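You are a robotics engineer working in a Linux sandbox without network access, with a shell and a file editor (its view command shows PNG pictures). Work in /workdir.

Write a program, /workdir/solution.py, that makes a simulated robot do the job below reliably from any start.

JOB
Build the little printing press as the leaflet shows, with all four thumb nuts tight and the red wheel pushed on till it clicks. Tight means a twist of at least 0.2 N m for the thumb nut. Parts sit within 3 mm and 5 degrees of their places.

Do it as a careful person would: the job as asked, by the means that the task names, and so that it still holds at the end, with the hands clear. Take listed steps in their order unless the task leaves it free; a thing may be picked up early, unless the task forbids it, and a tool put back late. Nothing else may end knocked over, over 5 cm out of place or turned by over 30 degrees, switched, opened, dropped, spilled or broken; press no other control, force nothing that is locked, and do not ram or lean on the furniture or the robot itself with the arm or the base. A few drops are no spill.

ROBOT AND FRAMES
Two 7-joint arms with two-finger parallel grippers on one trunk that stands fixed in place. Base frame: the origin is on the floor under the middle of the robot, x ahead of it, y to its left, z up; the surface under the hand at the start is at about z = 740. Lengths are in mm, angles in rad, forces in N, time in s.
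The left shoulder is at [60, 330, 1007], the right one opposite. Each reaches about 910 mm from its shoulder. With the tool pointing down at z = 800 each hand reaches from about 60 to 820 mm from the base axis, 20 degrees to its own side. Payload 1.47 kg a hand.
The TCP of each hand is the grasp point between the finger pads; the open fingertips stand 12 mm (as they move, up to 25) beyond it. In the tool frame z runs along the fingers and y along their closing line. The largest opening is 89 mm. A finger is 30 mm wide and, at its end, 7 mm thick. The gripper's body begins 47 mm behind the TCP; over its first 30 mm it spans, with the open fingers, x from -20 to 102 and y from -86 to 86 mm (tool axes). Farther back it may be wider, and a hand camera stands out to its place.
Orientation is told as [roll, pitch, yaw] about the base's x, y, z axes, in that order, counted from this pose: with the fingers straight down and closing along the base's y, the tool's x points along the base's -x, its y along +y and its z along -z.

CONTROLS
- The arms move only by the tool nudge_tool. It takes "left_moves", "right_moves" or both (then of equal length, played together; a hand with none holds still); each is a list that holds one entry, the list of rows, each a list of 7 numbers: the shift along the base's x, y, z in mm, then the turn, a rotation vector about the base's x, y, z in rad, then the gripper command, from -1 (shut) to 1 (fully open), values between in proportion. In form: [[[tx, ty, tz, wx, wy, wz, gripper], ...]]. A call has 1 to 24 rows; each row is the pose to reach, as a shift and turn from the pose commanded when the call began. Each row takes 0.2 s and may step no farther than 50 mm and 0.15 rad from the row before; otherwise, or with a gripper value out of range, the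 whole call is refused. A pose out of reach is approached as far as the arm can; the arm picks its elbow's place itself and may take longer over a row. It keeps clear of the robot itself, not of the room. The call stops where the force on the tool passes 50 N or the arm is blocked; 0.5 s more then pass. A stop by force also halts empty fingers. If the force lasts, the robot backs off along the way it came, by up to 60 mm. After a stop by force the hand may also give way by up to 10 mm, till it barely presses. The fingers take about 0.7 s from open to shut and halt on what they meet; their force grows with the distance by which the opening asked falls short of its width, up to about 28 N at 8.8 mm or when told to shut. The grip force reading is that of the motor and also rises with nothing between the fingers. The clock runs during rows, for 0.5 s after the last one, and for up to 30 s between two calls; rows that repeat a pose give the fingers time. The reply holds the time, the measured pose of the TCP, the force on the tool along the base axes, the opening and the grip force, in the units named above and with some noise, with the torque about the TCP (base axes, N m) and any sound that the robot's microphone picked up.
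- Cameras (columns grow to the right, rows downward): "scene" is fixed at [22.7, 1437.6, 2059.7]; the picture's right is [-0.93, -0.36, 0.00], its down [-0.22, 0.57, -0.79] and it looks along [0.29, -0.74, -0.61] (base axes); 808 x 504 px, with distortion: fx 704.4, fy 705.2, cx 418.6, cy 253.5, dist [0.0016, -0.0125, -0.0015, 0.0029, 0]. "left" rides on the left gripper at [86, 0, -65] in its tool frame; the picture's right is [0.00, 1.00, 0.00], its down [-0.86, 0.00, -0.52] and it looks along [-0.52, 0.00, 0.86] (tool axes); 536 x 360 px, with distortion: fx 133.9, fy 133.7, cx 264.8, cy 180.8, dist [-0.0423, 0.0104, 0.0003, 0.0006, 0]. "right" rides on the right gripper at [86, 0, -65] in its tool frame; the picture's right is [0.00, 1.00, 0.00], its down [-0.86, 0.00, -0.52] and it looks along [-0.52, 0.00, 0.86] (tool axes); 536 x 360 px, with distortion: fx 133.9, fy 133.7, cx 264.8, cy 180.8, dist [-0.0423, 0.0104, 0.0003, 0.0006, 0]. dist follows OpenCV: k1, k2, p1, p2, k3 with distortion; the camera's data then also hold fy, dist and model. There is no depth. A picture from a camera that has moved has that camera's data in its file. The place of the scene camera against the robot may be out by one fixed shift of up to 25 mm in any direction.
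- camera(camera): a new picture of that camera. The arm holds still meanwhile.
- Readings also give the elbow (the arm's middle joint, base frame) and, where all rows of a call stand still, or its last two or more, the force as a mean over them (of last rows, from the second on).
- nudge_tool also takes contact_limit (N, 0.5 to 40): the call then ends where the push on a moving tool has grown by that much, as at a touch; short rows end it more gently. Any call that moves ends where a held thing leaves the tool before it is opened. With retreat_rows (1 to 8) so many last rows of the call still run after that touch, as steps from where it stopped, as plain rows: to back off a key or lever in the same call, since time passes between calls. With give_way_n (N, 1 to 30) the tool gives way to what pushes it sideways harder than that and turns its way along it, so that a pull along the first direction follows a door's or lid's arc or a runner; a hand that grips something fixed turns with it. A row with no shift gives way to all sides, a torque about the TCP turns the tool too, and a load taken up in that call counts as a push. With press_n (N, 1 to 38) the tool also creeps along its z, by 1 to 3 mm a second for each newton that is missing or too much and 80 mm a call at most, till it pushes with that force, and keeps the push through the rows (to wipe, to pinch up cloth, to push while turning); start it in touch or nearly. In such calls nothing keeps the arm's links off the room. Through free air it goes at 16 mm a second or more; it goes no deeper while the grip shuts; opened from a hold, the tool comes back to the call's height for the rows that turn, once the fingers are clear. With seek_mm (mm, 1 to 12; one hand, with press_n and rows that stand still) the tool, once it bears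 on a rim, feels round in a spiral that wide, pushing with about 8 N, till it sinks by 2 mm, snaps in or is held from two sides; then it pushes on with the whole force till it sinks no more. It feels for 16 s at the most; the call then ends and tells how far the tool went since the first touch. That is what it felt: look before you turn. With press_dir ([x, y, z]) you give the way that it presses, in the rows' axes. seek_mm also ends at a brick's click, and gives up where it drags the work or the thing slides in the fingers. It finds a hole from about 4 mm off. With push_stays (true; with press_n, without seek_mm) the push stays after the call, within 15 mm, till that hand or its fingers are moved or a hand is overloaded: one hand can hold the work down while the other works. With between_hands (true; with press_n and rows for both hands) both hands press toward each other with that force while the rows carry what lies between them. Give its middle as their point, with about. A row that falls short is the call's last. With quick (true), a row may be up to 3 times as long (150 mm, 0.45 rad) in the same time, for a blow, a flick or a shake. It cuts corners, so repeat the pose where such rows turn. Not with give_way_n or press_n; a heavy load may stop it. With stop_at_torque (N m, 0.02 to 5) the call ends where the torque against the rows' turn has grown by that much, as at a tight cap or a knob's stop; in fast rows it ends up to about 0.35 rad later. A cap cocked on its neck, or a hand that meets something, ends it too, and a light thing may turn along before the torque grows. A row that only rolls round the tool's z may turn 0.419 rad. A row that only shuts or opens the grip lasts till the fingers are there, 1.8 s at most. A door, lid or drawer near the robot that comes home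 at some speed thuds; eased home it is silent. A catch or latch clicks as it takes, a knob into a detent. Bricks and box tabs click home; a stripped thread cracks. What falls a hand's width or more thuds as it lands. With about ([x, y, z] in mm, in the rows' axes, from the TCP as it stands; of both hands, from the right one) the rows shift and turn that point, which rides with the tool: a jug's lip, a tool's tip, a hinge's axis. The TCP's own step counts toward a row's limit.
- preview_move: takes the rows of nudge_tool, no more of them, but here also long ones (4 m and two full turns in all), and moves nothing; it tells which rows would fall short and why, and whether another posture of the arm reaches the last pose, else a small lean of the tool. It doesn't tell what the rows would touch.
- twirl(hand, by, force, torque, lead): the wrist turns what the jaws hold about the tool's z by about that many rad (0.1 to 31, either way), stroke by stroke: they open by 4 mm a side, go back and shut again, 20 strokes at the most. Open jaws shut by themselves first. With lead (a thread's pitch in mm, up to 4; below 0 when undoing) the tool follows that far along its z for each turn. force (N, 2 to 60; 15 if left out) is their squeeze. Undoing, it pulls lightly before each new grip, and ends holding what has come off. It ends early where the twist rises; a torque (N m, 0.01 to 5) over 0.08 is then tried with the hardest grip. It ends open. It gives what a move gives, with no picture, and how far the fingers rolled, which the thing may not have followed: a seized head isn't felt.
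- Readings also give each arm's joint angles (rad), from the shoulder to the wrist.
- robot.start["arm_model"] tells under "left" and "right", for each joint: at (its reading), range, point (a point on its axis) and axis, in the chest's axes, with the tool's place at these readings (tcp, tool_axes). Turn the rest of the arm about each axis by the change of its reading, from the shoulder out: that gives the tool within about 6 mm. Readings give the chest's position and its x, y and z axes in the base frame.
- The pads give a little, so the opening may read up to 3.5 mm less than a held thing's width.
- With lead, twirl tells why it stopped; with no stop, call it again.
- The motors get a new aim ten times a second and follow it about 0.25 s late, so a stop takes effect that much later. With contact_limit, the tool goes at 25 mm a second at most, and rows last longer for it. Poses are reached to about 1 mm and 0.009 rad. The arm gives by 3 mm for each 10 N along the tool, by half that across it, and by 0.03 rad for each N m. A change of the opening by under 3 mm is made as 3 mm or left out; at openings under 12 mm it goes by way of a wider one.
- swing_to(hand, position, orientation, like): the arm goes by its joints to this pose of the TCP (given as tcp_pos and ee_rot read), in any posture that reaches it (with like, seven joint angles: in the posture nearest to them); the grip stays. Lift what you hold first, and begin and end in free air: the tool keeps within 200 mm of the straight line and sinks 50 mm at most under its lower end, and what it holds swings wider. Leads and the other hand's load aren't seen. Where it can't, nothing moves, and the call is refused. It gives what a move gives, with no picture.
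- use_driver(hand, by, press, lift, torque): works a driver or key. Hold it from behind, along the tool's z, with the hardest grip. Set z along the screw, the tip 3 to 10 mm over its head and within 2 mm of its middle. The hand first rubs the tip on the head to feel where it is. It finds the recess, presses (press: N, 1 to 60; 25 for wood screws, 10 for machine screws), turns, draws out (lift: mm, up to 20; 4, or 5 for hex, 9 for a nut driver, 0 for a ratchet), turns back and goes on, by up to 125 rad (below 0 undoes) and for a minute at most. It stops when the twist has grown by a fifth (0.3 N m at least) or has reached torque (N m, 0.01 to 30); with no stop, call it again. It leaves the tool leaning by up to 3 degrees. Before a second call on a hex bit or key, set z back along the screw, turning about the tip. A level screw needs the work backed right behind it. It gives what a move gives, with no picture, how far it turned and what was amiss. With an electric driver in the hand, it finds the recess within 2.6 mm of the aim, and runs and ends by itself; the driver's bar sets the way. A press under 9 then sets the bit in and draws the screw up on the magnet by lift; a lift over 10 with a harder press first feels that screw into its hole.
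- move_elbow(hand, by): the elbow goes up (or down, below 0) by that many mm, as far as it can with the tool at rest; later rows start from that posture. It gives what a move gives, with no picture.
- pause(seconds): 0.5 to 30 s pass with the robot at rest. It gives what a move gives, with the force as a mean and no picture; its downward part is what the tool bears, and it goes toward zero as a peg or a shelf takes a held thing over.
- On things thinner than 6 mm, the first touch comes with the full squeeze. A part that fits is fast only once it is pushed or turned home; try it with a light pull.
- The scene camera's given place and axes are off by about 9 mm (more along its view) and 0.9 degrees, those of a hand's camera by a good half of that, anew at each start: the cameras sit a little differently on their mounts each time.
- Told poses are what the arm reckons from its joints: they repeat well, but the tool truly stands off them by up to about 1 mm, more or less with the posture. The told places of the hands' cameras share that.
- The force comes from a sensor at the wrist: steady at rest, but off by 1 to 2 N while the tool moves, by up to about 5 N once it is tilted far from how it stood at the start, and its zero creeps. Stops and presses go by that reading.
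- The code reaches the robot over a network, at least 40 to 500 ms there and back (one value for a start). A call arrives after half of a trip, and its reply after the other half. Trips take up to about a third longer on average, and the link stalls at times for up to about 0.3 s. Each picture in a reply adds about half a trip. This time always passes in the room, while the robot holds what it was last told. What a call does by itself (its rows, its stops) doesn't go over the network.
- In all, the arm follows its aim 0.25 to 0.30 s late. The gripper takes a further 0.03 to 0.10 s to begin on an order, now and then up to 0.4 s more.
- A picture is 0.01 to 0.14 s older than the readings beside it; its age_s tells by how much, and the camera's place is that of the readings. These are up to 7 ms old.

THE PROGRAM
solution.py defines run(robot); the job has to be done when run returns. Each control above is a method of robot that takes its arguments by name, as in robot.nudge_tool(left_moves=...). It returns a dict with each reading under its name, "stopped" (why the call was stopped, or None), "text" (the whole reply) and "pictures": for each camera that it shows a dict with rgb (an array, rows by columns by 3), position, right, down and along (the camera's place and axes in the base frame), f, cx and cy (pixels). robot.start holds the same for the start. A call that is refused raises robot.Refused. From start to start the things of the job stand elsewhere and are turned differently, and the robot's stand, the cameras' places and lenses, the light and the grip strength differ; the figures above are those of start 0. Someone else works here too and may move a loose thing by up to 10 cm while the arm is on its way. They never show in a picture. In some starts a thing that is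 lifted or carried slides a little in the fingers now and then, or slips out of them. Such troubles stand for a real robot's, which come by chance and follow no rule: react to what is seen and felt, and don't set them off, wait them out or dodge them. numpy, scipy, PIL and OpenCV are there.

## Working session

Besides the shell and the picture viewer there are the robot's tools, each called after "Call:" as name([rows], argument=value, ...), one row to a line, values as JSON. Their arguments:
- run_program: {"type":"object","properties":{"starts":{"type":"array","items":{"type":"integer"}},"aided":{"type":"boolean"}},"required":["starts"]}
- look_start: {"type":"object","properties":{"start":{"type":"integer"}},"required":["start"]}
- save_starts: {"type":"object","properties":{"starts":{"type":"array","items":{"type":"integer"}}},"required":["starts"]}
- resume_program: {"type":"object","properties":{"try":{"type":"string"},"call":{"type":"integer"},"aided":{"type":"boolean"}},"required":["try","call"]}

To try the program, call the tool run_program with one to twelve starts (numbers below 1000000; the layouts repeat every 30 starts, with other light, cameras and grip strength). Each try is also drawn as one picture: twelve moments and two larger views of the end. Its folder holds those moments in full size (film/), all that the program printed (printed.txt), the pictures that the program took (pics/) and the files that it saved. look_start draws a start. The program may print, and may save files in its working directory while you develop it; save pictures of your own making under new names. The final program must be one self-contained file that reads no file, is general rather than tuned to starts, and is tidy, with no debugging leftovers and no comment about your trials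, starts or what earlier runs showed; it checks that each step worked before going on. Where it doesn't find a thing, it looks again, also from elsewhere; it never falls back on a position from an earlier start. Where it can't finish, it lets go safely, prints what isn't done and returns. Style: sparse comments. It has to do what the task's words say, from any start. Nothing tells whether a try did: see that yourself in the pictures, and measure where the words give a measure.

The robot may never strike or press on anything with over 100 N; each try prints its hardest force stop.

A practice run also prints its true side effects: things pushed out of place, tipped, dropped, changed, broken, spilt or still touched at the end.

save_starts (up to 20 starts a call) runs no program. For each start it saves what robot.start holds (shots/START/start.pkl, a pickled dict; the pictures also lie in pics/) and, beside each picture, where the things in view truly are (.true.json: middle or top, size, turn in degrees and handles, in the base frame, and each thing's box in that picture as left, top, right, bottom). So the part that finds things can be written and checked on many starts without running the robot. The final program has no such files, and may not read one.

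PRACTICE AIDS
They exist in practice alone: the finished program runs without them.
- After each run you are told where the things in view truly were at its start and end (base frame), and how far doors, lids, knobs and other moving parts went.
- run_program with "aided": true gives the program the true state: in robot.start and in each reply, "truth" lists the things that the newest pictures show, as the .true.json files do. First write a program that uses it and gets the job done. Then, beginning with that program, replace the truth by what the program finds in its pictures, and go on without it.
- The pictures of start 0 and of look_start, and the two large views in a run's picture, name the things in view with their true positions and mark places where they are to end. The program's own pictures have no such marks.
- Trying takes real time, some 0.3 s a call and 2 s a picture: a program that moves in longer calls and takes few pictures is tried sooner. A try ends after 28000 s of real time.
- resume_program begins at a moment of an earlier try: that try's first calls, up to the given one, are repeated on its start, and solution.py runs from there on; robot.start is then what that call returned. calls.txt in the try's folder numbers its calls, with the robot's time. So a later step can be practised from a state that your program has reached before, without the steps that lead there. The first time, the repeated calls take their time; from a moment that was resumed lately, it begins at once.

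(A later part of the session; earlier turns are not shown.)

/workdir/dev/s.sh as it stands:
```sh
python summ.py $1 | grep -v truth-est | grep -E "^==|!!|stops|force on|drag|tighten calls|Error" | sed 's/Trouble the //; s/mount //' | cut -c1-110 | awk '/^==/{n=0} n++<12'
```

Call:
run_program(starts=[1158,1159,1160,1161,1162,1163,1164,1165,1166,1167,1168,1169])

```text
start 1158: the program ran to its end; ended at 1903 s after 695 calls; force stops 0; side effects: none; picture: runs/051_start1158/film.png
truly, at the start (base frame, mm): bronze bearing middle [606.0, -217.0, 750.0], turned -6.0 degrees; white bearing middle [454.0, -167.0, 753.0], turned 45.0 degrees; black bridge middle [793.0, -91.0, 753.0], turned -34.0 degrees; bronze bearing middle [506.0, -374.0, 750.0], turned 140.0 degrees; white bearing middle [485.0, -243.0, 753.0], turned 58.0 degrees; black bridge middle [471.0, -82.0, 753.0], turned 123.0 degrees; drive roller middle [662.0, 198.0, 766.0], turned -91.0 degrees; dark top roller middle [677.0, 273.0, 768.0], turned -91.0 degrees; orange guide roller middle [679.0, 340.0, 757.0], turned -91.0 degrees; orange guide roller middle [680.0, 390.0, 757.0], turned -91.0 degrees; brown press bed middle [750.0, -342.0, 767.0], turned 73.0 degrees; thumb nut middle [769.0, -3.0, 747.0], turned 40.0 degrees; thumb nut middle [464.0, 96.0, 747.0], turned -120.0 degrees; thumb nut middle [504.0, 417.0, 747.0], turned -116.0 degrees; red hand wheel middle [804.0, 208.0, 798.0], turned -90.0 degrees; bed rest middle [725.0, -289.0, 748.0], turned -94.0 degrees
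truly, at the end (base frame, mm): bronze bearing middle [590.0, 0.0, 801.0], turned 90.0 degrees; white bearing middle [710.0, 0.0, 853.0], turned 90.0 degrees; black bridge middle [590.0, 1.0, 881.0], turned -90.0 degrees; white bearing middle [590.0, 0.0, 853.0], turned 90.0 degrees; black bridge middle [711.0, 0.0, 881.0], turned -90.0 degrees; drive roller middle [637.0, 0.0, 804.0], turned -90.0 degrees; dark top roller middle [651.0, 1.0, 848.0], turned 90.0 degrees; orange guide roller middle [650.0, -80.0, 813.0], turned -90.0 degrees; orange guide roller middle [649.0, 80.0, 813.0], turned -90.0 degrees; brown press bed middle [651.0, -1.0, 833.0], turned 90.0 degrees; thumb nut middle [710.0, 42.0, 883.0], turned 75.0 degrees; thumb nut middle [590.0, 42.0, 883.0], turned 84.0 degrees; thumb nut middle [710.0, -42.0, 883.0], turned -164.0 degrees; thumb nut middle [590.0, -42.0, 883.0], turned 51.0 degrees; red hand wheel middle [561.0, 0.0, 804.0], turned -90.0 degrees

start 1159: the program ran to its end; ended at 1561 s after 602 calls; force stops 0; side effects: none; picture: runs/051_start1159/film.png
truly, at the start (base frame, mm): bronze bearing middle [533.0, -229.0, 750.0], turned 31.0 degrees; white bearing middle [583.0, -161.0, 753.0], turned 17.0 degrees; black bridge middle [530.0, -65.0, 753.0], turned 81.0 degrees; bronze bearing middle [632.0, -233.0, 750.0], turned 59.0 degrees; white bearing middle [550.0, -488.0, 753.0], turned -8.0 degrees; black bridge middle [510.0, -378.0, 753.0], turned 56.0 degrees; drive roller middle [629.0, 169.0, 766.0], turned -94.0 degrees; dark top roller middle [649.0, 242.0, 768.0], turned -94.0 degrees; orange guide roller middle [654.0, 309.0, 757.0], turned -94.0 degrees; orange guide roller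 middle [658.0, 359.0, 757.0], turned -94.0 degrees; brown press bed middle [785.0, -346.0, 767.0], turned -88.0 degrees; thumb nut middle [495.0, 262.0, 747.0], turned 34.0 degrees; thumb nut middle [565.0, 42.0, 747.0], turned -21.0 degrees; thumb nut middle [777.0, 316.0, 747.0], turned 127.0 degrees; thumb nut middle [544.0, 289.0, 747.0], turned -20.0 degrees; red hand wheel middle [812.0, 54.0, 798.0], turned -87.0 degrees
truly, at the end (base frame, mm): bronze bearing middle [640.0, -50.0, 801.0], turned 90.0 degrees; white bearing middle [640.0, -50.0, 853.0], turned -90.0 degrees; black bridge middle [640.0, -50.0, 881.0], turned 90.0 degrees; white bearing middle [760.0, -50.0, 853.0], turned -90.0 degrees; black bridge middle [760.0, -50.0, 881.0], turned 90.0 degrees; drive roller middle [687.0, -51.0, 804.0], turned -90.0 degrees; dark top roller middle [701.0, -50.0, 848.0], turned 90.0 degrees; orange guide roller middle [700.0, -130.0, 813.0], turned 90.0 degrees; orange guide roller middle [701.0, 30.0, 813.0], turned -90.0 degrees; brown press bed middle [700.0, -51.0, 833.0], turned -90.0 degrees; thumb nut middle [760.0, -8.0, 883.0], turned 41.0 degrees; thumb nut middle [760.0, -92.0, 883.0], turned -39.0 degrees; thumb nut middle [640.0, -92.0, 883.0], turned -5.0 degrees; thumb nut middle [640.0, -8.0, 883.0], turned 160.0 degrees; red hand wheel middle [611.0, -51.0, 804.0], turned -90.0 degrees

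start 1160: the program ran to its end; ended at 3927 s after 1405 calls; force stops 0; side effects: none; picture: runs/051_start1160/film.png
truly, at the start (base frame, mm): bronze bearing middle [531.0, -24.0, 750.0], turned 171.0 degrees; white bearing middle [594.0, -368.0, 753.0], turned -91.0 degrees; black bridge middle [687.0, -560.0, 753.0], turned 103.0 degrees; bronze bearing middle [467.0, -221.0, 750.0], turned -16.0 degrees; white bearing middle [516.0, -169.0, 753.0], turned 87.0 degrees; black bridge middle [365.0, -340.0, 753.0], turned 117.0 degrees; drive roller middle [681.0, 106.0, 766.0], turned -92.0 degrees; dark top roller middle [697.0, 180.0, 768.0], turned -92.0 degrees; orange guide roller middle [699.0, 247.0, 757.0], turned -92.0 degrees; orange guide roller middle [701.0, 297.0, 757.0], turned -92.0 degrees; brown press bed middle [736.0, -350.0, 767.0], turned -84.0 degrees; thumb nut middle [431.0, -6.0, 747.0], turned -131.0 degrees; thumb nut middle [539.0, 107.0, 747.0], turned -92.0 degrees; thumb nut middle [526.0, -66.0, 747.0], turned -7.0 degrees; thumb nut middle [480.0, -10.0, 747.0], turned -174.0 degrees; red hand wheel middle [817.0, 53.0, 798.0], turned -102.0 degrees
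truly, at the end (base frame, mm): bronze bearing middle [590.0, -100.0, 801.0], turned -90.0 degrees; white bearing middle [710.0, -100.0, 853.0], turned 90.0 degrees; black bridge middle [590.0, -101.0, 881.0], turned -90.0 degrees; white bearing middle [590.0, -100.0, 853.0], turned 90.0 degrees; black bridge middle [710.0, -100.0, 881.0], turned 90.0 degrees; drive roller middle [636.0, -100.0, 804.0], turned -90.0 degrees; dark top roller middle [651.0, -100.0, 848.0], turned 90.0 degrees; orange guide roller middle [650.0, -20.0, 813.0], turned 90.0 degrees; orange guide roller middle [650.0, -179.0, 813.0], turned 90.0 degrees; brown press bed middle [650.0, -100.0, 833.0], turned -90.0 degrees; thumb nut middle [560.0, -113.0, 747.0], turned 11.0 degrees; thumb nut middle [710.0, -142.0, 883.0], turned 29.0 degrees; thumb nut middle [710.0, -58.0, 883.0], turned 28.0 degrees; thumb nut middle [590.0, -58.0, 883.0], turned 22.0 degrees; red hand wheel middle [817.0, 53.0, 798.0], turned -102.0 degrees
Not finished: no thumb nut can be taken.
Not done: thumb nut 4, wheel 1

start 1161: the program ran to its end; ended at 1793 s after 587 calls; force stops 0; side effects: none; picture: runs/051_start1161/film.png
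truly, at the start (base frame, mm): bronze bearing middle [800.0, -343.0, 750.0], turned 173.0 degrees; white bearing middle [393.0, -151.0, 753.0], turned 90.0 degrees; black bridge middle [503.0, -56.0, 753.0], turned -110.0 degrees; bronze bearing middle [509.0, -267.0, 750.0], turned 160.0 degrees; white bearing middle [515.0, -349.0, 753.0], turned 165.0 degrees; black bridge middle [572.0, -567.0, 753.0], turned 28.0 degrees; drive roller middle [670.0, 85.0, 766.0], turned -92.0 degrees; dark top roller middle [687.0, 160.0, 768.0], turned -92.0 degrees; orange guide roller middle [690.0, 227.0, 757.0], turned -92.0 degrees; orange guide roller middle [691.0, 277.0, 757.0], turned -92.0 degrees; brown press bed middle [679.0, -360.0, 767.0], turned -80.0 degrees; thumb nut middle [478.0, 205.0, 747.0], turned -120.0 degrees; thumb nut middle [510.0, -151.0, 747.0], turned 57.0 degrees; thumb nut middle [390.0, -78.0, 747.0], turned -152.0 degrees; thumb nut middle [507.0, 87.0, 747.0], turned -9.0 degrees; red hand wheel middle [816.0, 112.0, 798.0], turned -103.0 degrees
truly, at the end (base frame, mm): bronze bearing middle [590.0, -100.0, 801.0], turned 90.0 degrees; white bearing middle [590.0, -100.0, 853.0], turned 90.0 degrees; black bridge middle [710.0, -100.0, 881.0], turned 90.0 degrees; white bearing middle [710.0, -100.0, 853.0], turned 90.0 degrees; black bridge middle [589.0, -99.0, 881.0], turned 90.0 degrees; drive roller middle [637.0, -100.0, 804.0], turned -90.0 degrees; dark top roller middle [650.0, -100.0, 848.0], turned 90.0 degrees; orange guide roller middle [650.0, -20.0, 813.0], turned 90.0 degrees; orange guide roller middle [650.0, -180.0, 813.0], turned 90.0 degrees; brown press bed middle [651.0, -99.0, 833.0], turned -90.0 degrees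; thumb nut middle [710.0, -58.0, 883.0], turned 101.0 degrees; thumb nut middle [590.0, -142.0, 883.0], turned -16.0 degrees; thumb nut middle [590.0, -58.0, 883.0], turned 37.0 degrees; thumb nut middle [710.0, -142.0, 883.0], turned 109.0 degrees; red hand wheel middle [561.0, -100.0, 804.0], turned -90.0 degrees

start 1162: the program ran to its end; ended at 1554 s after 553 calls; force stops 0; side effects: none; picture: runs/051_start1162/film.png
truly, at the start (base frame, mm): bronze bearing middle [671.0, -409.0, 750.0], turned -121.0 degrees; white bearing middle [564.0, -324.0, 753.0], turned 21.0 degrees; black bridge middle [486.0, -130.0, 753.0], turned 35.0 degrees; bronze bearing middle [498.0, -12.0, 750.0], turned -129.0 degrees; white bearing middle [585.0, -190.0, 753.0], turned 88.0 degrees; black bridge middle [413.0, -304.0, 753.0], turned 180.0 degrees; drive roller middle [670.0, 205.0, 766.0], turned -88.0 degrees; dark top roller middle [681.0, 280.0, 768.0], turned -88.0 degrees; orange guide roller middle [680.0, 347.0, 757.0], turned -88.0 degrees; orange guide roller middle [678.0, 397.0, 757.0], turned -88.0 degrees; brown press bed middle [775.0, -177.0, 767.0], turned -99.0 degrees; thumb nut middle [558.0, 342.0, 747.0], turned -72.0 degrees; thumb nut middle [495.0, 440.0, 747.0], turned 143.0 degrees; thumb nut middle [531.0, 71.0, 747.0], turned -5.0 degrees; thumb nut middle [383.0, 134.0, 747.0], turned 26.0 degrees; red hand wheel middle [787.0, 120.0, 798.0], turned -85.0 degrees
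truly, at the end (base frame, mm): bronze bearing middle [590.0, 0.0, 801.0], turned -90.0 degrees; black bridge middle [711.0, 1.0, 881.0], turned -90.0 degrees; white bearing middle [590.0, 0.0, 853.0], turned 90.0 degrees; black bridge middle [589.0, 1.0, 881.0], turned -90.0 degrees; drive roller middle [637.0, 0.0, 804.0], turned -90.0 degrees; dark top roller middle [650.0, 0.0, 848.0], turned 90.0 degrees; orange guide roller middle [650.0, 80.0, 813.0], turned -90.0 degrees; orange guide roller middle [649.0, -80.0, 813.0], turned -90.0 degrees; brown press bed middle [650.0, 0.0, 833.0], turned -90.0 degrees; thumb nut middle [710.0, 42.0, 883.0], turned 159.0 degrees; thumb nut middle [590.0, 42.0, 883.0], turned -31.0 degrees; thumb nut middle [590.0, -42.0, 883.0], turned 73.0 degrees; thumb nut middle [710.0, -42.0, 883.0], turned -57.0 degrees; red hand wheel middle [561.0, 0.0, 804.0], turned -90.0 degrees

start 1163: the program ran to its end; ended at 1640 s after 631 calls; force stops 0; side effects: none; picture: runs/051_start1163/film.png
truly, at the start (base frame, mm): bronze bearing middle [499.0, -341.0, 750.0], turned -32.0 degrees; white bearing middle [520.0, -206.0, 753.0], turned 120.0 degrees; black bridge middle [433.0, -80.0, 753.0], turned -161.0 degrees; bronze bearing middle [646.0, -508.0, 750.0], turned -102.0 degrees; white bearing middle [471.0, -233.0, 753.0], turned 94.0 degrees; black bridge middle [459.0, -503.0, 753.0], turned 22.0 degrees; drive roller middle [597.0, 196.0, 766.0], turned -113.0 degrees; dark top roller middle [639.0, 260.0, 768.0], turned -113.0 degrees; orange guide roller middle [666.0, 321.0, 757.0], turned -113.0 degrees; orange guide roller middle [685.0, 367.0, 757.0], turned -113.0 degrees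; brown press bed middle [736.0, -316.0, 767.0], turned -75.0 degrees; thumb nut middle [788.0, 243.0, 747.0], turned -169.0 degrees; thumb nut middle [520.0, 287.0, 747.0], turned 47.0 degrees; thumb nut middle [383.0, 113.0, 747.0], turned -78.0 degrees; thumb nut middle [507.0, 21.0, 747.0], turned -23.0 degrees; red hand wheel middle [817.0, 77.0, 798.0], turned -105.0 degrees
truly, at the end (base frame, mm): white bearing middle [710.0, -50.0, 853.0], turned 90.0 degrees; black bridge middle [710.0, -50.0, 881.0], turned -90.0 degrees; bronze bearing middle [590.0, -50.0, 801.0], turned 90.0 degrees; white bearing middle [590.0, -50.0, 853.0], turned 90.0 degrees; black bridge middle [590.0, -49.0, 881.0], turned 90.0 degrees; drive roller middle [637.0, -50.0, 804.0], turned -90.0 degrees; dark top roller middle [650.0, -50.0, 848.0], turned -90.0 degrees; orange guide roller middle [650.0, 30.0, 813.0], turned 90.0 degrees; orange guide roller middle [649.0, -130.0, 813.0], turned 90.0 degrees; brown press bed middle [649.0, -50.0, 833.0], turned -90.0 degrees; thumb nut middle [590.0, -92.0, 883.0], turned 154.0 degrees; thumb nut middle [590.0, -8.0, 883.0], turned -136.0 degrees; thumb nut middle [710.0, -92.0, 883.0], turned 115.0 degrees; thumb nut middle [710.0, -8.0, 883.0], turned -59.0 degrees; red hand wheel middle [561.0, -50.0, 804.0], turned -90.0 degrees; roller rest middle [646.0, 274.0, 748.0], turned -113.0 degrees

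start 1164: the program ran to its end; ended at 1587 s after 560 calls; force stops 0; side effects: none; picture: runs/051_start1164/film.png
truly, at the start (base frame, mm): bronze bearing middle [469.0, -369.0, 750.0], turned 168.0 degrees; white bearing middle [639.0, -523.0, 753.0], turned 46.0 degrees; black bridge middle [546.0, -258.0, 753.0], turned 116.0 degrees; bronze bearing middle [463.0, -80.0, 750.0], turned 86.0 degrees; white bearing middle [581.0, -374.0, 753.0], turned 8.0 degrees; black bridge middle [484.0, -461.0, 753.0], turned 145.0 degrees; drive roller middle [650.0, 77.0, 766.0], turned -74.0 degrees; dark top roller middle [643.0, 153.0, 768.0], turned -74.0 degrees; orange guide roller middle [625.0, 217.0, 757.0], turned -74.0 degrees; orange guide roller middle [611.0, 265.0, 757.0], turned -74.0 degrees; brown press bed middle [794.0, -246.0, 761.0], turned -87.0 degrees; thumb nut middle [355.0, -12.0, 747.0], turned -135.0 degrees; thumb nut middle [533.0, -6.0, 747.0], turned 65.0 degrees; thumb nut middle [495.0, -136.0, 747.0], turned -32.0 degrees; thumb nut middle [368.0, 230.0, 747.0], turned 50.0 degrees; red hand wheel middle [787.0, 63.0, 798.0], turned -91.0 degrees
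truly, at the end (base frame, mm): white bearing middle [590.0, -150.0, 853.0], turned 90.0 degrees; black bridge middle [590.0, -150.0, 881.0], turned -90.0 degrees; bronze bearing middle [590.0, -150.0, 801.0], turned 90.0 degrees; black bridge middle [710.0, -150.0, 881.0], turned -90.0 degrees; drive roller middle [637.0, -150.0, 804.0], turned -90.0 degrees; dark top roller middle [651.0, -150.0, 848.0], turned 90.0 degrees; orange guide roller middle [649.0, -230.0, 813.0], turned -90.0 degrees; orange guide roller middle [649.0, -70.0, 813.0], turned 90.0 degrees; brown press bed middle [650.0, -149.0, 833.0], turned -90.0 degrees; thumb nut middle [710.0, -192.0, 883.0], turned -32.0 degrees; thumb nut middle [590.0, -192.0, 883.0], turned -84.0 degrees; thumb nut middle [590.0, -108.0, 883.0], turned -24.0 degrees; thumb nut middle [710.0, -108.0, 883.0], turned 104.0 degrees; red hand wheel middle [561.0, -149.0, 804.0], turned -90.0 degrees

start 1165: the program ran to its end; ended at 1654 s after 601 calls; force stops 0; side effects: none; picture: runs/051_start1165/film.png
truly, at the start (base frame, mm): bronze bearing middle [530.0, 61.0, 750.0], turned 152.0 degrees; white bearing middle [467.0, -337.0, 753.0], turned 99.0 degrees; black bridge middle [438.0, -145.0, 753.0], turned 63.0 degrees; bronze bearing middle [503.0, -256.0, 750.0], turned 90.0 degrees; white bearing middle [567.0, -456.0, 753.0], turned -60.0 degrees; black bridge middle [602.0, -270.0, 753.0], turned -103.0 degrees; drive roller middle [668.0, 200.0, 766.0], turned -92.0 degrees; dark top roller middle [685.0, 274.0, 768.0], turned -92.0 degrees; orange guide roller middle [688.0, 341.0, 757.0], turned -92.0 degrees; orange guide roller middle [690.0, 391.0, 757.0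], turned -92.0 degrees; brown press bed middle [736.0, -314.0, 767.0], turned -105.0 degrees; thumb nut middle [509.0, 290.0, 747.0], turned -99.0 degrees; thumb nut middle [536.0, -26.0, 747.0], turned -108.0 degrees; thumb nut middle [836.0, 262.0, 747.0], turned 97.0 degrees; thumb nut middle [510.0, 133.0, 747.0], turned 95.0 degrees; red hand wheel middle [804.0, 179.0, 798.0], turned -86.0 degrees
truly, at the end (base frame, mm): black bridge middle [710.0, 0.0, 881.0], turned -90.0 degrees; bronze bearing middle [590.0, 0.0, 801.0], turned 90.0 degrees; white bearing middle [590.0, 0.0, 853.0], turned -90.0 degrees; black bridge middle [590.0, 0.0, 881.0], turned -90.0 degrees; drive roller middle [637.0, 0.0, 804.0], turned -90.0 degrees; dark top roller middle [651.0, 0.0, 848.0], turned 90.0 degrees; orange guide roller middle [649.0, 80.0, 813.0], turned -90.0 degrees; orange guide roller middle [650.0, -80.0, 813.0], turned -90.0 degrees; brown press bed middle [651.0, 1.0, 833.0], turned -90.0 degrees; thumb nut middle [590.0, 42.0, 883.0], turned 89.0 degrees; thumb nut middle [710.0, -42.0, 883.0], turned -81.0 degrees; thumb nut middle [590.0, -42.0, 883.0], turned 37.0 degrees; thumb nut middle [710.0, 42.0, 883.0], turned 25.0 degrees; red hand wheel middle [561.0, 0.0, 804.0], turned -90.0 degrees

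start 1166: the program ran to its end; ended at 1520 s after 583 calls; force stops 0; side effects: none; picture: runs/051_start1166/film.png
truly, at the start (base frame, mm): bronze bearing middle [441.0, -367.0, 750.0], turned 156.0 degrees; white bearing middle [528.0, -127.0, 753.0], turned -142.0 degrees; black bridge middle [348.0, -357.0, 753.0], turned 37.0 degrees; white bearing middle [426.0, -270.0, 753.0], turned 69.0 degrees; black bridge middle [622.0, -642.0, 753.0], turned -72.0 degrees; drive roller middle [554.0, 66.0, 766.0], turned -108.0 degrees; dark top roller middle [591.0, 133.0, 768.0], turned -108.0 degrees; orange guide roller middle [611.0, 197.0, 757.0], turned -108.0 degrees; orange guide roller middle [627.0, 245.0, 757.0], turned -108.0 degrees; brown press bed middle [767.0, -406.0, 767.0], turned 114.0 degrees; thumb nut middle [558.0, -341.0, 747.0], turned 45.0 degrees; thumb nut middle [407.0, -167.0, 747.0], turned 108.0 degrees; thumb nut middle [538.0, -64.0, 747.0], turned 90.0 degrees; thumb nut middle [414.0, 189.0, 747.0], turned 74.0 degrees; red hand wheel middle [762.0, 43.0, 798.0], turned -111.0 degrees; roller rest middle [595.0, 148.0, 748.0], turned -108.0 degrees
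truly, at the end (base frame, mm): white bearing middle [590.0, -150.0, 853.0], turned 90.0 degrees; black bridge middle [590.0, -149.0, 881.0], turned 90.0 degrees; bronze bearing middle [590.0, -150.0, 801.0], turned -90.0 degrees; black bridge middle [710.0, -150.0, 881.0], turned -90.0 degrees; drive roller middle [637.0, -150.0, 804.0], turned -90.0 degrees; dark top roller middle [651.0, -150.0, 848.0], turned 90.0 degrees; orange guide roller middle [650.0, -70.0, 813.0], turned -90.0 degrees; orange guide roller middle [651.0, -230.0, 813.0], turned 90.0 degrees; brown press bed middle [650.0, -150.0, 833.0], turned 90.0 degrees; thumb nut middle [590.0, -108.0, 883.0], turned 175.0 degrees; thumb nut middle [710.0, -192.0, 883.0], turned -134.0 degrees; thumb nut middle [590.0, -192.0, 883.0], turned 10.0 degrees; thumb nut middle [710.0, -108.0, 883.0], turned 92.0 degrees; red hand wheel middle [561.0, -150.0, 804.0], turned -90.0 degrees

start 1167: the program ran to its end; ended at 1894 s after 771 calls; force stops 0; side effects: none; picture: runs/051_start1167/film.png
truly, at the start (base frame, mm): bronze bearing middle [535.0, -93.0, 750.0], turned 49.0 degrees; white bearing middle [461.0, -436.0, 753.0], turned 123.0 degrees; black bridge middle [459.0, -14.0, 753.0], turned -150.0 degrees; bronze bearing middle [622.0, -288.0, 750.0], turned 117.0 degrees; white bearing middle [725.0, -286.0, 753.0], turned 133.0 degrees; black bridge middle [444.0, -277.0, 753.0], turned 11.0 degrees; drive roller middle [616.0, 149.0, 766.0], turned -116.0 degrees; dark top roller middle [662.0, 210.0, 768.0], turned -116.0 degrees; orange guide roller middle [691.0, 270.0, 757.0], turned -116.0 degrees; orange guide roller middle [713.0, 315.0, 757.0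], turned -116.0 degrees; brown press bed middle [730.0, -449.0, 767.0], turned -46.0 degrees; thumb nut middle [469.0, -114.0, 747.0], turned -43.0 degrees; thumb nut middle [412.0, -133.0, 747.0], turned -112.0 degrees; thumb nut middle [554.0, 53.0, 747.0], turned 0.0 degrees; thumb nut middle [541.0, 257.0, 747.0], turned 105.0 degrees; red hand wheel middle [765.0, 11.0, 798.0], turned -79.0 degrees
truly, at the end (base frame, mm): bronze bearing middle [590.0, -100.0, 801.0], turned -90.0 degrees; white bearing middle [590.0, -100.0, 853.0], turned 90.0 degrees; black bridge middle [710.0, -99.0, 881.0], turned -90.0 degrees; white bearing middle [710.0, -100.0, 853.0], turned -90.0 degrees; black bridge middle [591.0, -99.0, 881.0], turned 90.0 degrees; drive roller middle [637.0, -100.0, 804.0], turned -90.0 degrees; dark top roller middle [651.0, -100.0, 848.0], turned 90.0 degrees; orange guide roller middle [650.0, -180.0, 813.0], turned 90.0 degrees; orange guide roller middle [650.0, -20.0, 813.0], turned 90.0 degrees; brown press bed middle [651.0, -99.0, 833.0], turned -90.0 degrees; thumb nut middle [710.0, -142.0, 883.0], turned 54.0 degrees; thumb nut middle [710.0, -58.0, 883.0], turned 150.0 degrees; thumb nut middle [590.0, -142.0, 883.0], turned 110.0 degrees; thumb nut middle [590.0, -58.0, 883.0], turned -72.0 degrees; red hand wheel middle [561.0, -100.0, 804.0], turned -90.0 degrees; bed rest middle [680.0, -404.0, 748.0], turned -63.0 degrees

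start 1168: the program ran to its end; ended at 2124 s after 815 calls; force stops 0; side effects: none; picture: runs/051_start1168/film.png
truly, at the start (base frame, mm): white bearing middle [532.0, -519.0, 753.0], turned 52.0 degrees; black bridge middle [354.0, -409.0, 753.0], turned -78.0 degrees; bronze bearing middle [624.0, -594.0, 750.0], turned 152.0 degrees; white bearing middle [635.0, -664.0, 753.0], turned 7.0 degrees; black bridge middle [630.0, -431.0, 753.0], turned 39.0 degrees; drive roller middle [658.0, 9.0, 766.0], turned -95.0 degrees; dark top roller middle [678.0, 83.0, 768.0], turned -95.0 degrees; orange guide roller middle [684.0, 150.0, 757.0], turned -95.0 degrees; orange guide roller middle [688.0, 199.0, 757.0], turned -95.0 degrees; brown press bed middle [855.0, -515.0, 764.0], turned -176.0 degrees; thumb nut middle [412.0, -85.0, 747.0], turned -70.0 degrees; thumb nut middle [496.0, 34.0, 747.0], turned 56.0 degrees; thumb nut middle [828.0, 116.0, 747.0], turned 33.0 degrees; thumb nut middle [520.0, 269.0, 747.0], turned 51.0 degrees; red hand wheel middle [804.0, -27.0, 798.0], turned -102.0 degrees
truly, at the end (base frame, mm): white bearing middle [590.0, -200.0, 853.0], turned 90.0 degrees; black bridge middle [591.0, -199.0, 881.0], turned 90.0 degrees; bronze bearing middle [590.0, -199.0, 801.0], turned -90.0 degrees; white bearing middle [710.0, -199.0, 853.0], turned 90.0 degrees; black bridge middle [710.0, -199.0, 881.0], turned 90.0 degrees; drive roller middle [637.0, -199.0, 804.0], turned -90.0 degrees; dark top roller middle [650.0, -199.0, 848.0], turned 90.0 degrees; orange guide roller middle [650.0, -280.0, 813.0], turned -90.0 degrees; orange guide roller middle [650.0, -120.0, 813.0], turned 90.0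 degrees; brown press bed middle [651.0, -199.0, 833.0], turned -90.0 degrees; thumb nut middle [710.0, -158.0, 883.0], turned 62.0 degrees; thumb nut middle [710.0, -242.0, 883.0], turned -112.0 degrees; thumb nut middle [590.0, -242.0, 883.0], turned -6.0 degrees; thumb nut middle [590.0, -158.0, 883.0], turned 12.0 degrees; red hand wheel middle [561.0, -199.0, 804.0], turned -90.0 degrees

start 1169: the program ran to its end; ended at 1468 s after 547 calls; force stops 0; side effects: none; picture: runs/051_start1169/film.png
truly, at the start (base frame, mm): bronze bearing middle [475.0, -298.0, 750.0], turned 9.0 degrees; white bearing middle [552.0, -422.0, 753.0], turned 135.0 degrees; black bridge middle [507.0, -84.0, 753.0], turned -50.0 degrees; bronze bearing middle [614.0, -229.0, 750.0], turned -28.0 degrees; white bearing middle [409.0, -86.0, 753.0], turned -100.0 degrees; black bridge middle [574.0, -522.0, 753.0], turned 156.0 degrees; drive roller middle [633.0, 148.0, 766.0], turned -87.0 degrees; dark top roller middle [643.0, 224.0, 768.0], turned -87.0 degrees; orange guide roller middle [640.0, 291.0, 757.0], turned -87.0 degrees; orange guide roller middle [637.0, 340.0, 757.0], turned -87.0 degrees; brown press bed middle [774.0, -212.0, 761.0], turned -104.0 degrees; thumb nut middle [448.0, 369.0, 747.0], turned -42.0 degrees; thumb nut middle [473.0, 17.0, 747.0], turned 4.0 degrees; thumb nut middle [653.0, 473.0, 747.0], turned 102.0 degrees; thumb nut middle [536.0, 9.0, 747.0], turned 54.0 degrees; red hand wheel middle [804.0, 188.0, 798.0], turned -72.0 degrees
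truly, at the end (base frame, mm): white bearing middle [590.0, -49.0, 853.0], turned 90.0 degrees; black bridge middle [591.0, -50.0, 881.0], turned -90.0 degrees; bronze bearing middle [590.0, -50.0, 801.0], turned -90.0 degrees; white bearing middle [710.0, -50.0, 853.0], turned 90.0 degrees; black bridge middle [710.0, -50.0, 881.0], turned 90.0 degrees; drive roller middle [637.0, -50.0, 804.0], turned -90.0 degrees; dark top roller middle [650.0, -49.0, 848.0], turned 90.0 degrees; orange guide roller middle [651.0, 30.0, 813.0], turned 90.0 degrees; orange guide roller middle [651.0, -130.0, 813.0], turned -90.0 degrees; brown press bed middle [650.0, -49.0, 833.0], turned -90.0 degrees; thumb nut middle [590.0, -8.0, 883.0], turned 148.0 degrees; thumb nut middle [710.0, -8.0, 883.0], turned 24.0 degrees; thumb nut middle [590.0, -92.0, 883.0], turned -80.0 degrees; thumb nut middle [710.0, -92.0, 883.0], turned 127.0 degrees; red hand wheel middle [561.0, -50.0, 804.0], turned -90.0 degrees
```

```bash
cd /workdir/dev; export OMP_NUM_THREADS=1 OPENBLAS_NUM_THREADS=1; sh s.sh 051; echo; grep -n "mount thumb nut" ../runs/051_start1160/log.txt | head -40; wc -l ../runs/051_start1160/log.txt
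```

```text
== 051_start1158  695   1903 end; cpu 90 MB 271
  145 : 5 stops
  tighten calls [45, 57, 42, 54]
== 051_start1159  602   1561 end; cpu 44 MB 270
  tighten calls [66, 62, 39, 45]
== 051_start1160 1405   3927 end; cpu 1230 MB 418
  163 bed 0: 6 stops
  258 bridge 0: !! bridge is not where it was
  367 thumb nut 1: !! thumb nut slipped
  381 thumb nut 1: !! thumb nut slipped
  585 thumb nut 3: drag thumb nut@[ 560. -112.  747.]
  585 thumb nut 3: drag plan None None
  585 thumb nut 3: !! Trouble no thumb nut can be taken
  593 thumb nut 3: drag thumb nut@[ 560. -112.  747.]
  593 thumb nut 3: drag plan None None
  593 thumb nut 3: !! Trouble no thumb nut can be taken
  599 thumb nut 3: drag thumb nut@[ 560. -112.  747.]
== 051_start1161  587   1792 end; cpu 55 MB 256
  467 thumb nut 3: !! thumb nut was missed
  tighten calls [43, 54, 43, 46]
== 051_start1162  553   1554 end; cpu 45 MB 271
  tighten calls [41, 43, 40, 43]
== 051_start1163  631   1640 end; cpu 50 MB 269
  38 bronze bearing 0: !! bronze bearing slipped
  286 bridge 0: !! bridge slipped
  tighten calls [41, 44, 42, 66]
== 051_start1164  560   1587 end; cpu 49 MB 270
  tighten calls [39, 41, 40, 49]
== 051_start1165  601   1654 end; cpu 45 MB 269
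  tighten calls [76, 48, 44, 39]
== 051_start1166  583   1520 end; cpu 56 MB 270
  39 : !! bronze bearing slipped
  71 bronze bearing 1: !! bronze bearing is not where it was
  tighten calls [41, 42, 44, 38]
== 051_start1167  771   1894 end; cpu 56 MB 255
  185 bed 0: !! bed does not go in
  193 bed 0: 7 stops
  353 bridge 1: !! bridge slipped
  tighten calls [46, 54, 113, 53]
== 051_start1168  815   2124 end; cpu 72 MB 272
  44 : !! bronze bearing is not where it was
  303 top roller 0: !! top roller does not go in
  310 top roller 0: 16 stops
  360 top roller 0: !! top roller does not go in
  367 top roller 0: 15 stops
  427 top roller 0: 13 stops
  tighten calls [55, 42, 43, 43]
== 051_start1169  547   1468 end; cpu 45 MB 268
  tighten calls [42, 44, 39, 38]

175: 297    682 mount thumb nut 0
191: 360    921 mount thumb nut 1
202: 374    953 mount thumb nut 1
213: 388    988 mount thumb nut 1
229: 445   1206 mount thumb nut 2
268: 585   1596 mount thumb nut 3
278: 593   1642 mount thumb nut 3
288: 599   1684 mount thumb nut 3
299: 607   1728 mount thumb nut 3
329: 731   2019 mount thumb nut 3
339: 737   2060 mount thumb nut 3
349: 743   2102 mount thumb nut 3
378: 864   2392 mount thumb nut 3
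388: 870   2434 mount thumb nut 3
398: 876   2475 mount thumb nut 3
427: 998   2764 mount thumb nut 3
437:1004   2805 mount thumb nut 3
447:1010   2847 mount thumb nut 3
476:1131   3136 mount thumb nut 3
486:1137   3178 mount thumb nut 3
496:1143   3219 mount thumb nut 3
525:1265   3509 mount thumb nut 3
535:1271   3551 mount thumb nut 3
545:1277   3592 mount thumb nut 3
574:1398   3881 mount thumb nut 3
584 ../runs/051_start1160/log.txt
```

View /workdir/runs/051_start1160/film.png

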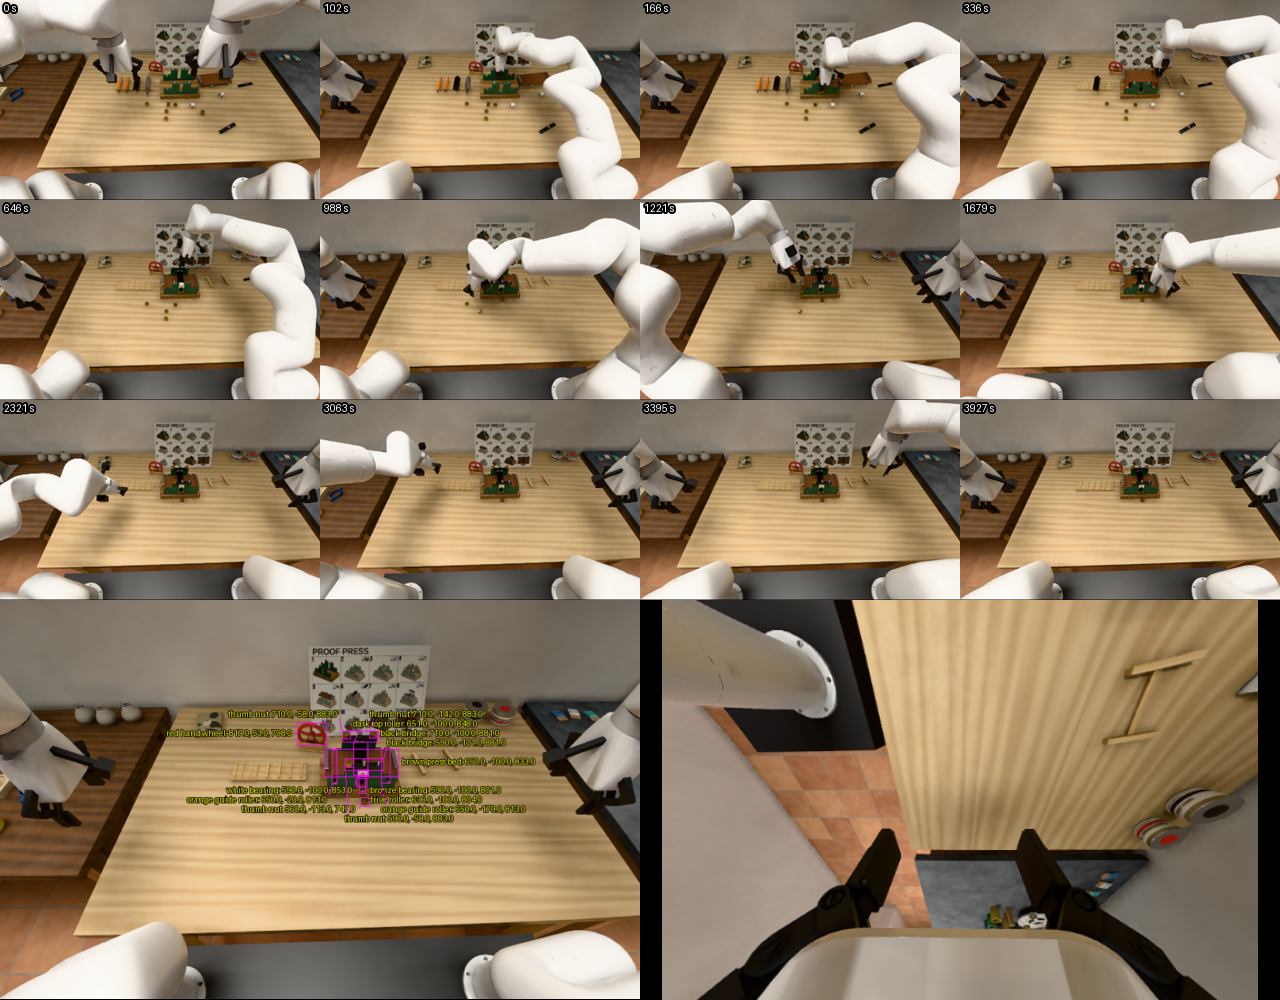

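```bash
cd /workdir/dev; sed -n 191,232p ../runs/051_start1160/log.txt | cut -c1-230; echo ...; sed -n 266,280p ../runs/051_start1160/log.txt | cut -c1-200; ls ../runs/051_start1160 | grep state | tr '\n' ' '; cat src/g_plan.py
```

```text
 360    921 mount thumb nut 1
 360    921   take <right thumb nut@[481. -10. 747.] w24.8 gap49 d0 [   0.    0. -156.]->[-0. -0. 42.]>
 363    929     examine 0.51 [-0.1  0.6  0.  -0.   0.   0. ] 
 364    935     creep [-0.2 -0.1 -0.1] [ 0.   0.2 -0.2] 
 366    938     held gap 23.1 
 366    938   set_in <right thumb nut@[481. -10. 747.] w24.8 gap49 d0 [  -0.    0. -156.]->[-0. -0. 42.]> 1
 367    940     .. nudge_tool stop= stopped in row 6 (right hand): the held thing left the tool; the commanded pose is now the measured one heard= thud  [('right', array([481., -10., 952.]), array([0., 0., 2.]))]
 367    940     !! Trouble the thumb nut slipped
 367    940 forget thumb nut@[481.  -9. 932.]
 367    940 search_near [481.  -9.]
 374    953   near [481.  -9.] ['thumb nut@[431.  -6. 747.] lie0 ', 'thumb nut@[476.  25. 752.] lie90 '] missing []
 374    953 mount thumb nut 1
 374    953   take <right thumb nut@[431.  -6. 747.] w24.8 gap49 d0 [  0.   0. -91.]->[-0. -0. 42.]>
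 377    961     examine 0.49 [-0.5  0.2 -0.1  0.   0.   0. ] 
 378    966     creep [ 0.1  0.3 -0.4] [0.2 0.2 0.2] 
 380    970     held gap 24.9 
 380    970   set_in <right thumb nut@[431.  -6. 747.] w24.8 gap49 d0 [  0.   0. -91.]->[-0. -0. 42.]> 1
 381    975     .. nudge_tool stop= stopped in row 20 (right hand): the held thing left the tool; the commanded pose is now the measured one heard= thud  [('right', array([518., -48., 954.]), array([-0.,  0.,  2.]))]
 381    975     !! Trouble the thumb nut slipped
 381    975 forget thumb nut@[518. -48. 934.]
 381    975 search_near [518. -48.]
 388    988   near [518. -48.] ['thumb nut@[476.  25. 752.] lie90 ', 'thumb nut@[ 560. -112.  747.] lie180 '] missing []
 388    988 mount thumb nut 1
 388    988   take <right thumb nut@[540. 107. 747.] w24.8 gap49 d0 [  0.  -0. -92.]->[-0. -0. 42.]>
 391    995     examine 0.41 [-0.7  0.1  0.  -0.   0.  -0.1] 
 392   1001     creep [-0.1  0.2 -0.2] [0.3 0.1 0. ] 
 394   1005     held gap 24.9 
 394   1005   set_in <right thumb nut@[539. 107. 747.] w24.8 gap49 d0 [ -0.  -0. -92.]->[-0. -0. 42.]> 1
 398   1018     load 0.64 [ 0.6 -0.4 -0.2 -0.  -0.2  0. ] 
 398   1018     frame [-0.1 -0.7  0.1]
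 401   1023     creep [0.2 0.4 0.4] [0.1 0.  0.7] STOP
 402   1025     creep [0.2 0.5 2.9] [0. 0. 0.] STOP
 405   1029 frame [ 0.  -0.8 -0. ]
 405   1029 gauge [0.1 0.5 0. ] 0.73 2.2 
 405   1029 tighten thumb nut@[ 710. -142.  890.]
 405   1029   stroke right 19 [  0.  -0. -88.]
 408   1042   creep [-0.7  0.3 -0.2] [0.1 0.  0. ] 
 445   1206   tight -0.01 -0.01 -0.01 -0.01 s-0.04 0.01 s-0.01 -0.01 s0.00 -0.00 s-0.01 0.00 s0.02 -0.02 s-0.00 -0.00 s0.00 0.01 s0.00 0.01 s0.02 -0.00 s0.01 0.00 s0.01 0.00 s-0.02 -0.03 s0.01 0.02 s0.00 0.02 s0.01 0.02 S0.04 0.20
 445   1206 mount thumb nut 2
 445   1206   shift
 445   1206     take <left thumb nut@[476.  25. 752.] w24.8 gap49 d8 [ -26.   24. -133.]->[-50. -22. 114.]>
 448   1222       swing left
...
 508   1373   creep [-0.2  0.3 -0.5] [-0.1  0.3  0.2] 
 585   1596   tight 0.01 0.00 0.00 s0.03 0.02 s0.02 0.03 s0.03 0.01 s0.00 0.01 s-0.01 0.01 s0.03 0.02 s0.03 0.01 s-0.01 0.03 s-0.00 0.03 s0.03 0.01 s0.03 0.03 s0.03 0.02 s-0.00 -0.01 s-0.03 0.03 s0.04
 585   1596 mount thumb nut 3
 585   1596   shift
 585   1596   make_room thumb nut@[ 560. -112.  747.]
 585   1596   drag thumb nut@[ 560. -112.  747.]
 585   1596     drag plan None None
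 585   1596   rake thumb nut@[ 560. -112.  747.]
 585   1596   forget thumb nut@[ 560. -112.  747.] True
 585   1596   !! Trouble no thumb nut can be taken
 585   1596 search_near [ 560. -112.]
 593   1642   near [ 560. -112.] ['thumb nut@[ 560. -112.  747.] lie180 '] missing []
 593   1642 mount thumb nut 3
 593   1642   shift
 593   1642   make_room thumb nut@[ 560. -112.  747.]
state_0027.pkl state_0053.pkl state_0074.pkl state_0091.pkl state_0107.pkl state_0124.pkl state_0166.pkl state_0183.pkl state_0219.pkl state_0254.pkl state_0280.pkl state_0297.pkl state_0360.pkl state_0445.pkl state_0585.pkl state_1398.pkl 

# ---------------------------------------------------------------- choosing grasps

def over(kind, tool, height):
    """The tool on its way down to a part, which stays midway between the fingers; the wheel's rim needs a slanting way."""
    return shifted(tool, height * (-tool[:3, 2] if kind is WHEEL else unit(EZ - tool[2, 1] * tool[:3, 1])))


def blocked(tools, gap, obstacles):
    """Which of these tool poses put a corner of the hand into the table or an obstacle."""
    corners = gripper(round(gap))[0].corners
    corners = np.c_[corners, np.ones(len(corners))][corners[:, 2] > -115].T
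    hit = (tools[:, 2] @ corners).min(1) < TABLE + 1.4
    for B, TB in obstacles:
        if not hit.all() and np.linalg.norm(tools[0, :3, 3] - apply(TB, B.middle)) < B.radius + 230:
            free = np.nonzero(~hit)[0]
            Q = ((inv(TB) @ tools[free])[:, :3] @ corners).transpose(0, 2, 1)
            near = np.all((Q > B.low) & (Q < B.high), -1)
            hit[free[np.nonzero(near)[0][B.distances(Q[near]) < 1.4]]] = True
    return hit


class Stop:
    """All ways for one arm to stand at a part, to take it or to leave it; checked as they are asked for."""

    def __init__(self, arm, thing, T, obstacles, rise=None, way=EZ, drop=0, rough=True):
        self.arm, self.thing, self.obstacles, self.rise, self.way, self.drop = arm, thing, obstacles, rise, way, drop
        self.kind = kind = thing.kind
        self.ways = kind.turns if rise else kind.slanted
        self.parts = T @ self.ways
        lean = np.arccos(np.clip(-kind.holds[:, :3, 2] @ self.parts[:, 2, :3].T, -1, 1))
        g, v = np.nonzero((lean < 1.15) & ((kind.penalties[:, None] < ROUGH) | rough))
        tools, lean = self.parts[v] @ kind.holds[g], lean[g, v]
        stretch = np.maximum(arm.stretch(tools), arm.stretch(shifted(tools, way * (rise or HOVER))))
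        inward = np.sum(tools[:, :2, 0] * unit(arm.shoulder[:2] - tools[:, :2, 3]), -1)
        cost = lean ** 2 + 0.3 * lean + 0.01 * np.maximum(stretch - REACH + 20, 0) + 2 * np.maximum(inward - 0.9, 0)
        cost += arm.aversion(tools) + v // len(kind.turns)
        good = (stretch <= REACH) & arm.spans(tools)
        for width in set(kind.widths):
            chosen = np.nonzero(good & (kind.widths[g] == width))[0]
            for i in np.array_split(chosen, len(chosen) // 300 + 1):
                good[i] = ~blocked(shifted(tools[i], way * drop), width + 9, obstacles)
        self.grasps, self.turns, self.tools, self.cost = g[good], v[good], tools[good], cost[good]
        self.checked, self.detail = np.zeros(len(self.cost), bool), np.zeros(len(self.cost))

    def least(self):
        """For each grasp, the cost of its cheapest way."""
        least = np.full(len(self.kind.holds), np.inf)
        np.minimum.at(least, self.grasps, self.cost)
        return least

    def cheapest(self, grasp):
        return np.where(self.grasps == grasp, self.cost, np.inf).argmin()

    def check(self, i):
        """Checks one way; like ways that aren't checked yet then count as less hopeful."""
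        grasp, tool = self.grasps[i], self.tools[i]
        if not self.kind.fits(grasp):
            self.cost[self.grasps == grasp] = np.inf
            return 0
        extra, detail = (self.leaving if self.rise else self.taking)(tool, self.kind.widths[grasp])
        same = ~self.checked & (np.abs(self.tools - tool).max((1, 2)) < 1e-3)
        self.cost[same] += extra
        self.checked[same], self.detail[same] = True, detail
        self.cost[~self.checked] += 0.002 + 0.3 * min(extra, 0.3) * alike(self.tools[~self.checked], tool, 0.2)
        return 1

    def room(self, gap, *tools):
        least = 5.0
        for T in tools:
            if least > 1.4:
                least = min(least, clearance([(gripper(round(gap))[0], T)], self.obstacles, 5))
        return least

    def taking(self, tool, width):
        room = self.room(width, tool, shifted(tool, 15 * EZ))
        hover = over(self.kind, tool, HOVER)
        for spare in (24, 16, 10) if room > 1.4 and self.arm.stretch(hover) < REACH else ():
            wide = self.room(width + spare, *(over(self.kind, tool, d) for d in (0, 20, 38, HOVER)))
            if wide > (3.5 if spare > 10 else 2):
                if self.arm.reaches([hover, tool], self.obstacles):
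                    unseen = max(0.8 - showing(Thing(self.kind, self.parts[0]), hover, self.obstacles), 0)
                    return 0.01 * (24 - spare) + 0.04 * (10 - room - wide) + 0.6 * unseen, width + spare
                break
        return np.inf, 0

    def leaving(self, seated, width):
        drops = [d for d in (0, 2, 4, 6, 8, 10, 12, 14, 16, 19, 22, 28, 36, 46, 56, 66) if d <= self.drop]
        if self.room(width + 9, shifted(seated, self.way * self.drop)) > 1.4:
            for drop in drops:
                tool = shifted(seated, self.way * drop)
                room = self.room(width + 9, tool, tool @ flat(0, 0, -18))
                if room > (2.4 if drop < self.drop else 1.4):
                    room = min(room, self.room(width, *(shifted(seated, self.way * h) for h in np.linspace(drop, self.rise, 3))))
                    if room > 1.4 and self.arm.reaches([shifted(seated, self.way * self.rise), tool], self.obstacles):
                        return 0.02 * drop + 0.04 * (5 - room), drop
        return np.inf, 0


class Plan:
    def __init__(self, source, target, i, j):
        self.source, self.arm, self.thing, self.grasp = source, source.arm, source.thing, source.grasps[i]
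        self.hold, self.width = source.kind.holds[self.grasp], source.kind.widths[self.grasp]
        self.turn, self.gap = source.ways[source.turns[i]], source.detail[i]
        self.goal, self.drop, self.rise, self.way = target.parts[target.turns[j]], target.detail[j], target.rise, target.way


def graspable(arms, thing, obstacles):
    stops = [Stop(arm, thing, thing.T, obstacles) for arm in arms]
    return best_plan([(stop, stop) for stop in stops]) is not None


def lump(thing, way):
    """A stand-in for a part that is to slide this way: the fingers close round it anyhow, or push it, shut."""
    kind, P = copy.copy(thing.kind), apply(thing.T, thing.solid.corners)
    centre, spots, grasps = np.r_[thing.middle[:2], thing.floor + 8], [], []
    for close in map(level, range(0, 180, 15)):
        span = (P - centre) @ close
        if np.ptp(span) < 64:
            spots.append((centre + close * (span.max() + span.min()) / 2, close, np.ceil(np.ptp(span))))
    rear = centre - way * ((centre - P) @ way).max()
    spots += [(rear - 16 * way, way, 0), (rear - 30 * way, np.cross(EZ, way), 0)]
    for (spot, close, width), lean, aside in itertools.product(spots, np.radians(range(-60, 61, 10)), range(-16, 17, 4)):
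        z = rot(close * lean) @ -EZ
        x = np.cross(close, z)
        tip = spot + aside * np.cross(close, EZ) + (15.3 * abs(x[2]) - 5) * EZ
        if abs((spot - tip) @ x) < 14 and (spot - tip) @ z < 1:
            penalty = (not width) + 0.04 * abs((spot - tip) @ x) + 0.05 * max((spot - tip) @ z + 4, 0)
            grasps += [(pose(tip - fingertip(width) * z, np.c_[s * x, s * close, z]), width, penalty) for s in (1, -1)]
    holds, kind.widths, kind.penalties = map(np.array, zip(*grasps))
    kind.holds = inv(thing.T) @ holds
    kind.turns = kind.slanted = np.eye(4)[None]
    return Thing(kind, thing.T)


def best_plan(pairs, patience=600):
    """A cheap grasp that works at both stops of one of these pairs, or None."""
    least = {stop: stop.least() for pair in pairs for stop in pair}
    while patience > 0 and pairs:
        totals = np.array([least[a] + least[b] + a.kind.penalties for a, b in pairs])
        if not np.isfinite(totals.min()):
            break
        k, grasp = np.unravel_index(totals.argmin(), totals.shape)
        a, b = pairs[k]
        i, j = a.cheapest(grasp), b.cheapest(grasp)
        if a.checked[i] and b.checked[j]:
            return Plan(a, b, i, j)
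        stop, i = (b, j) if a.checked[i] else (a, i)
        patience -= stop.check(i)
        least[stop] = stop.least()
    return None
```

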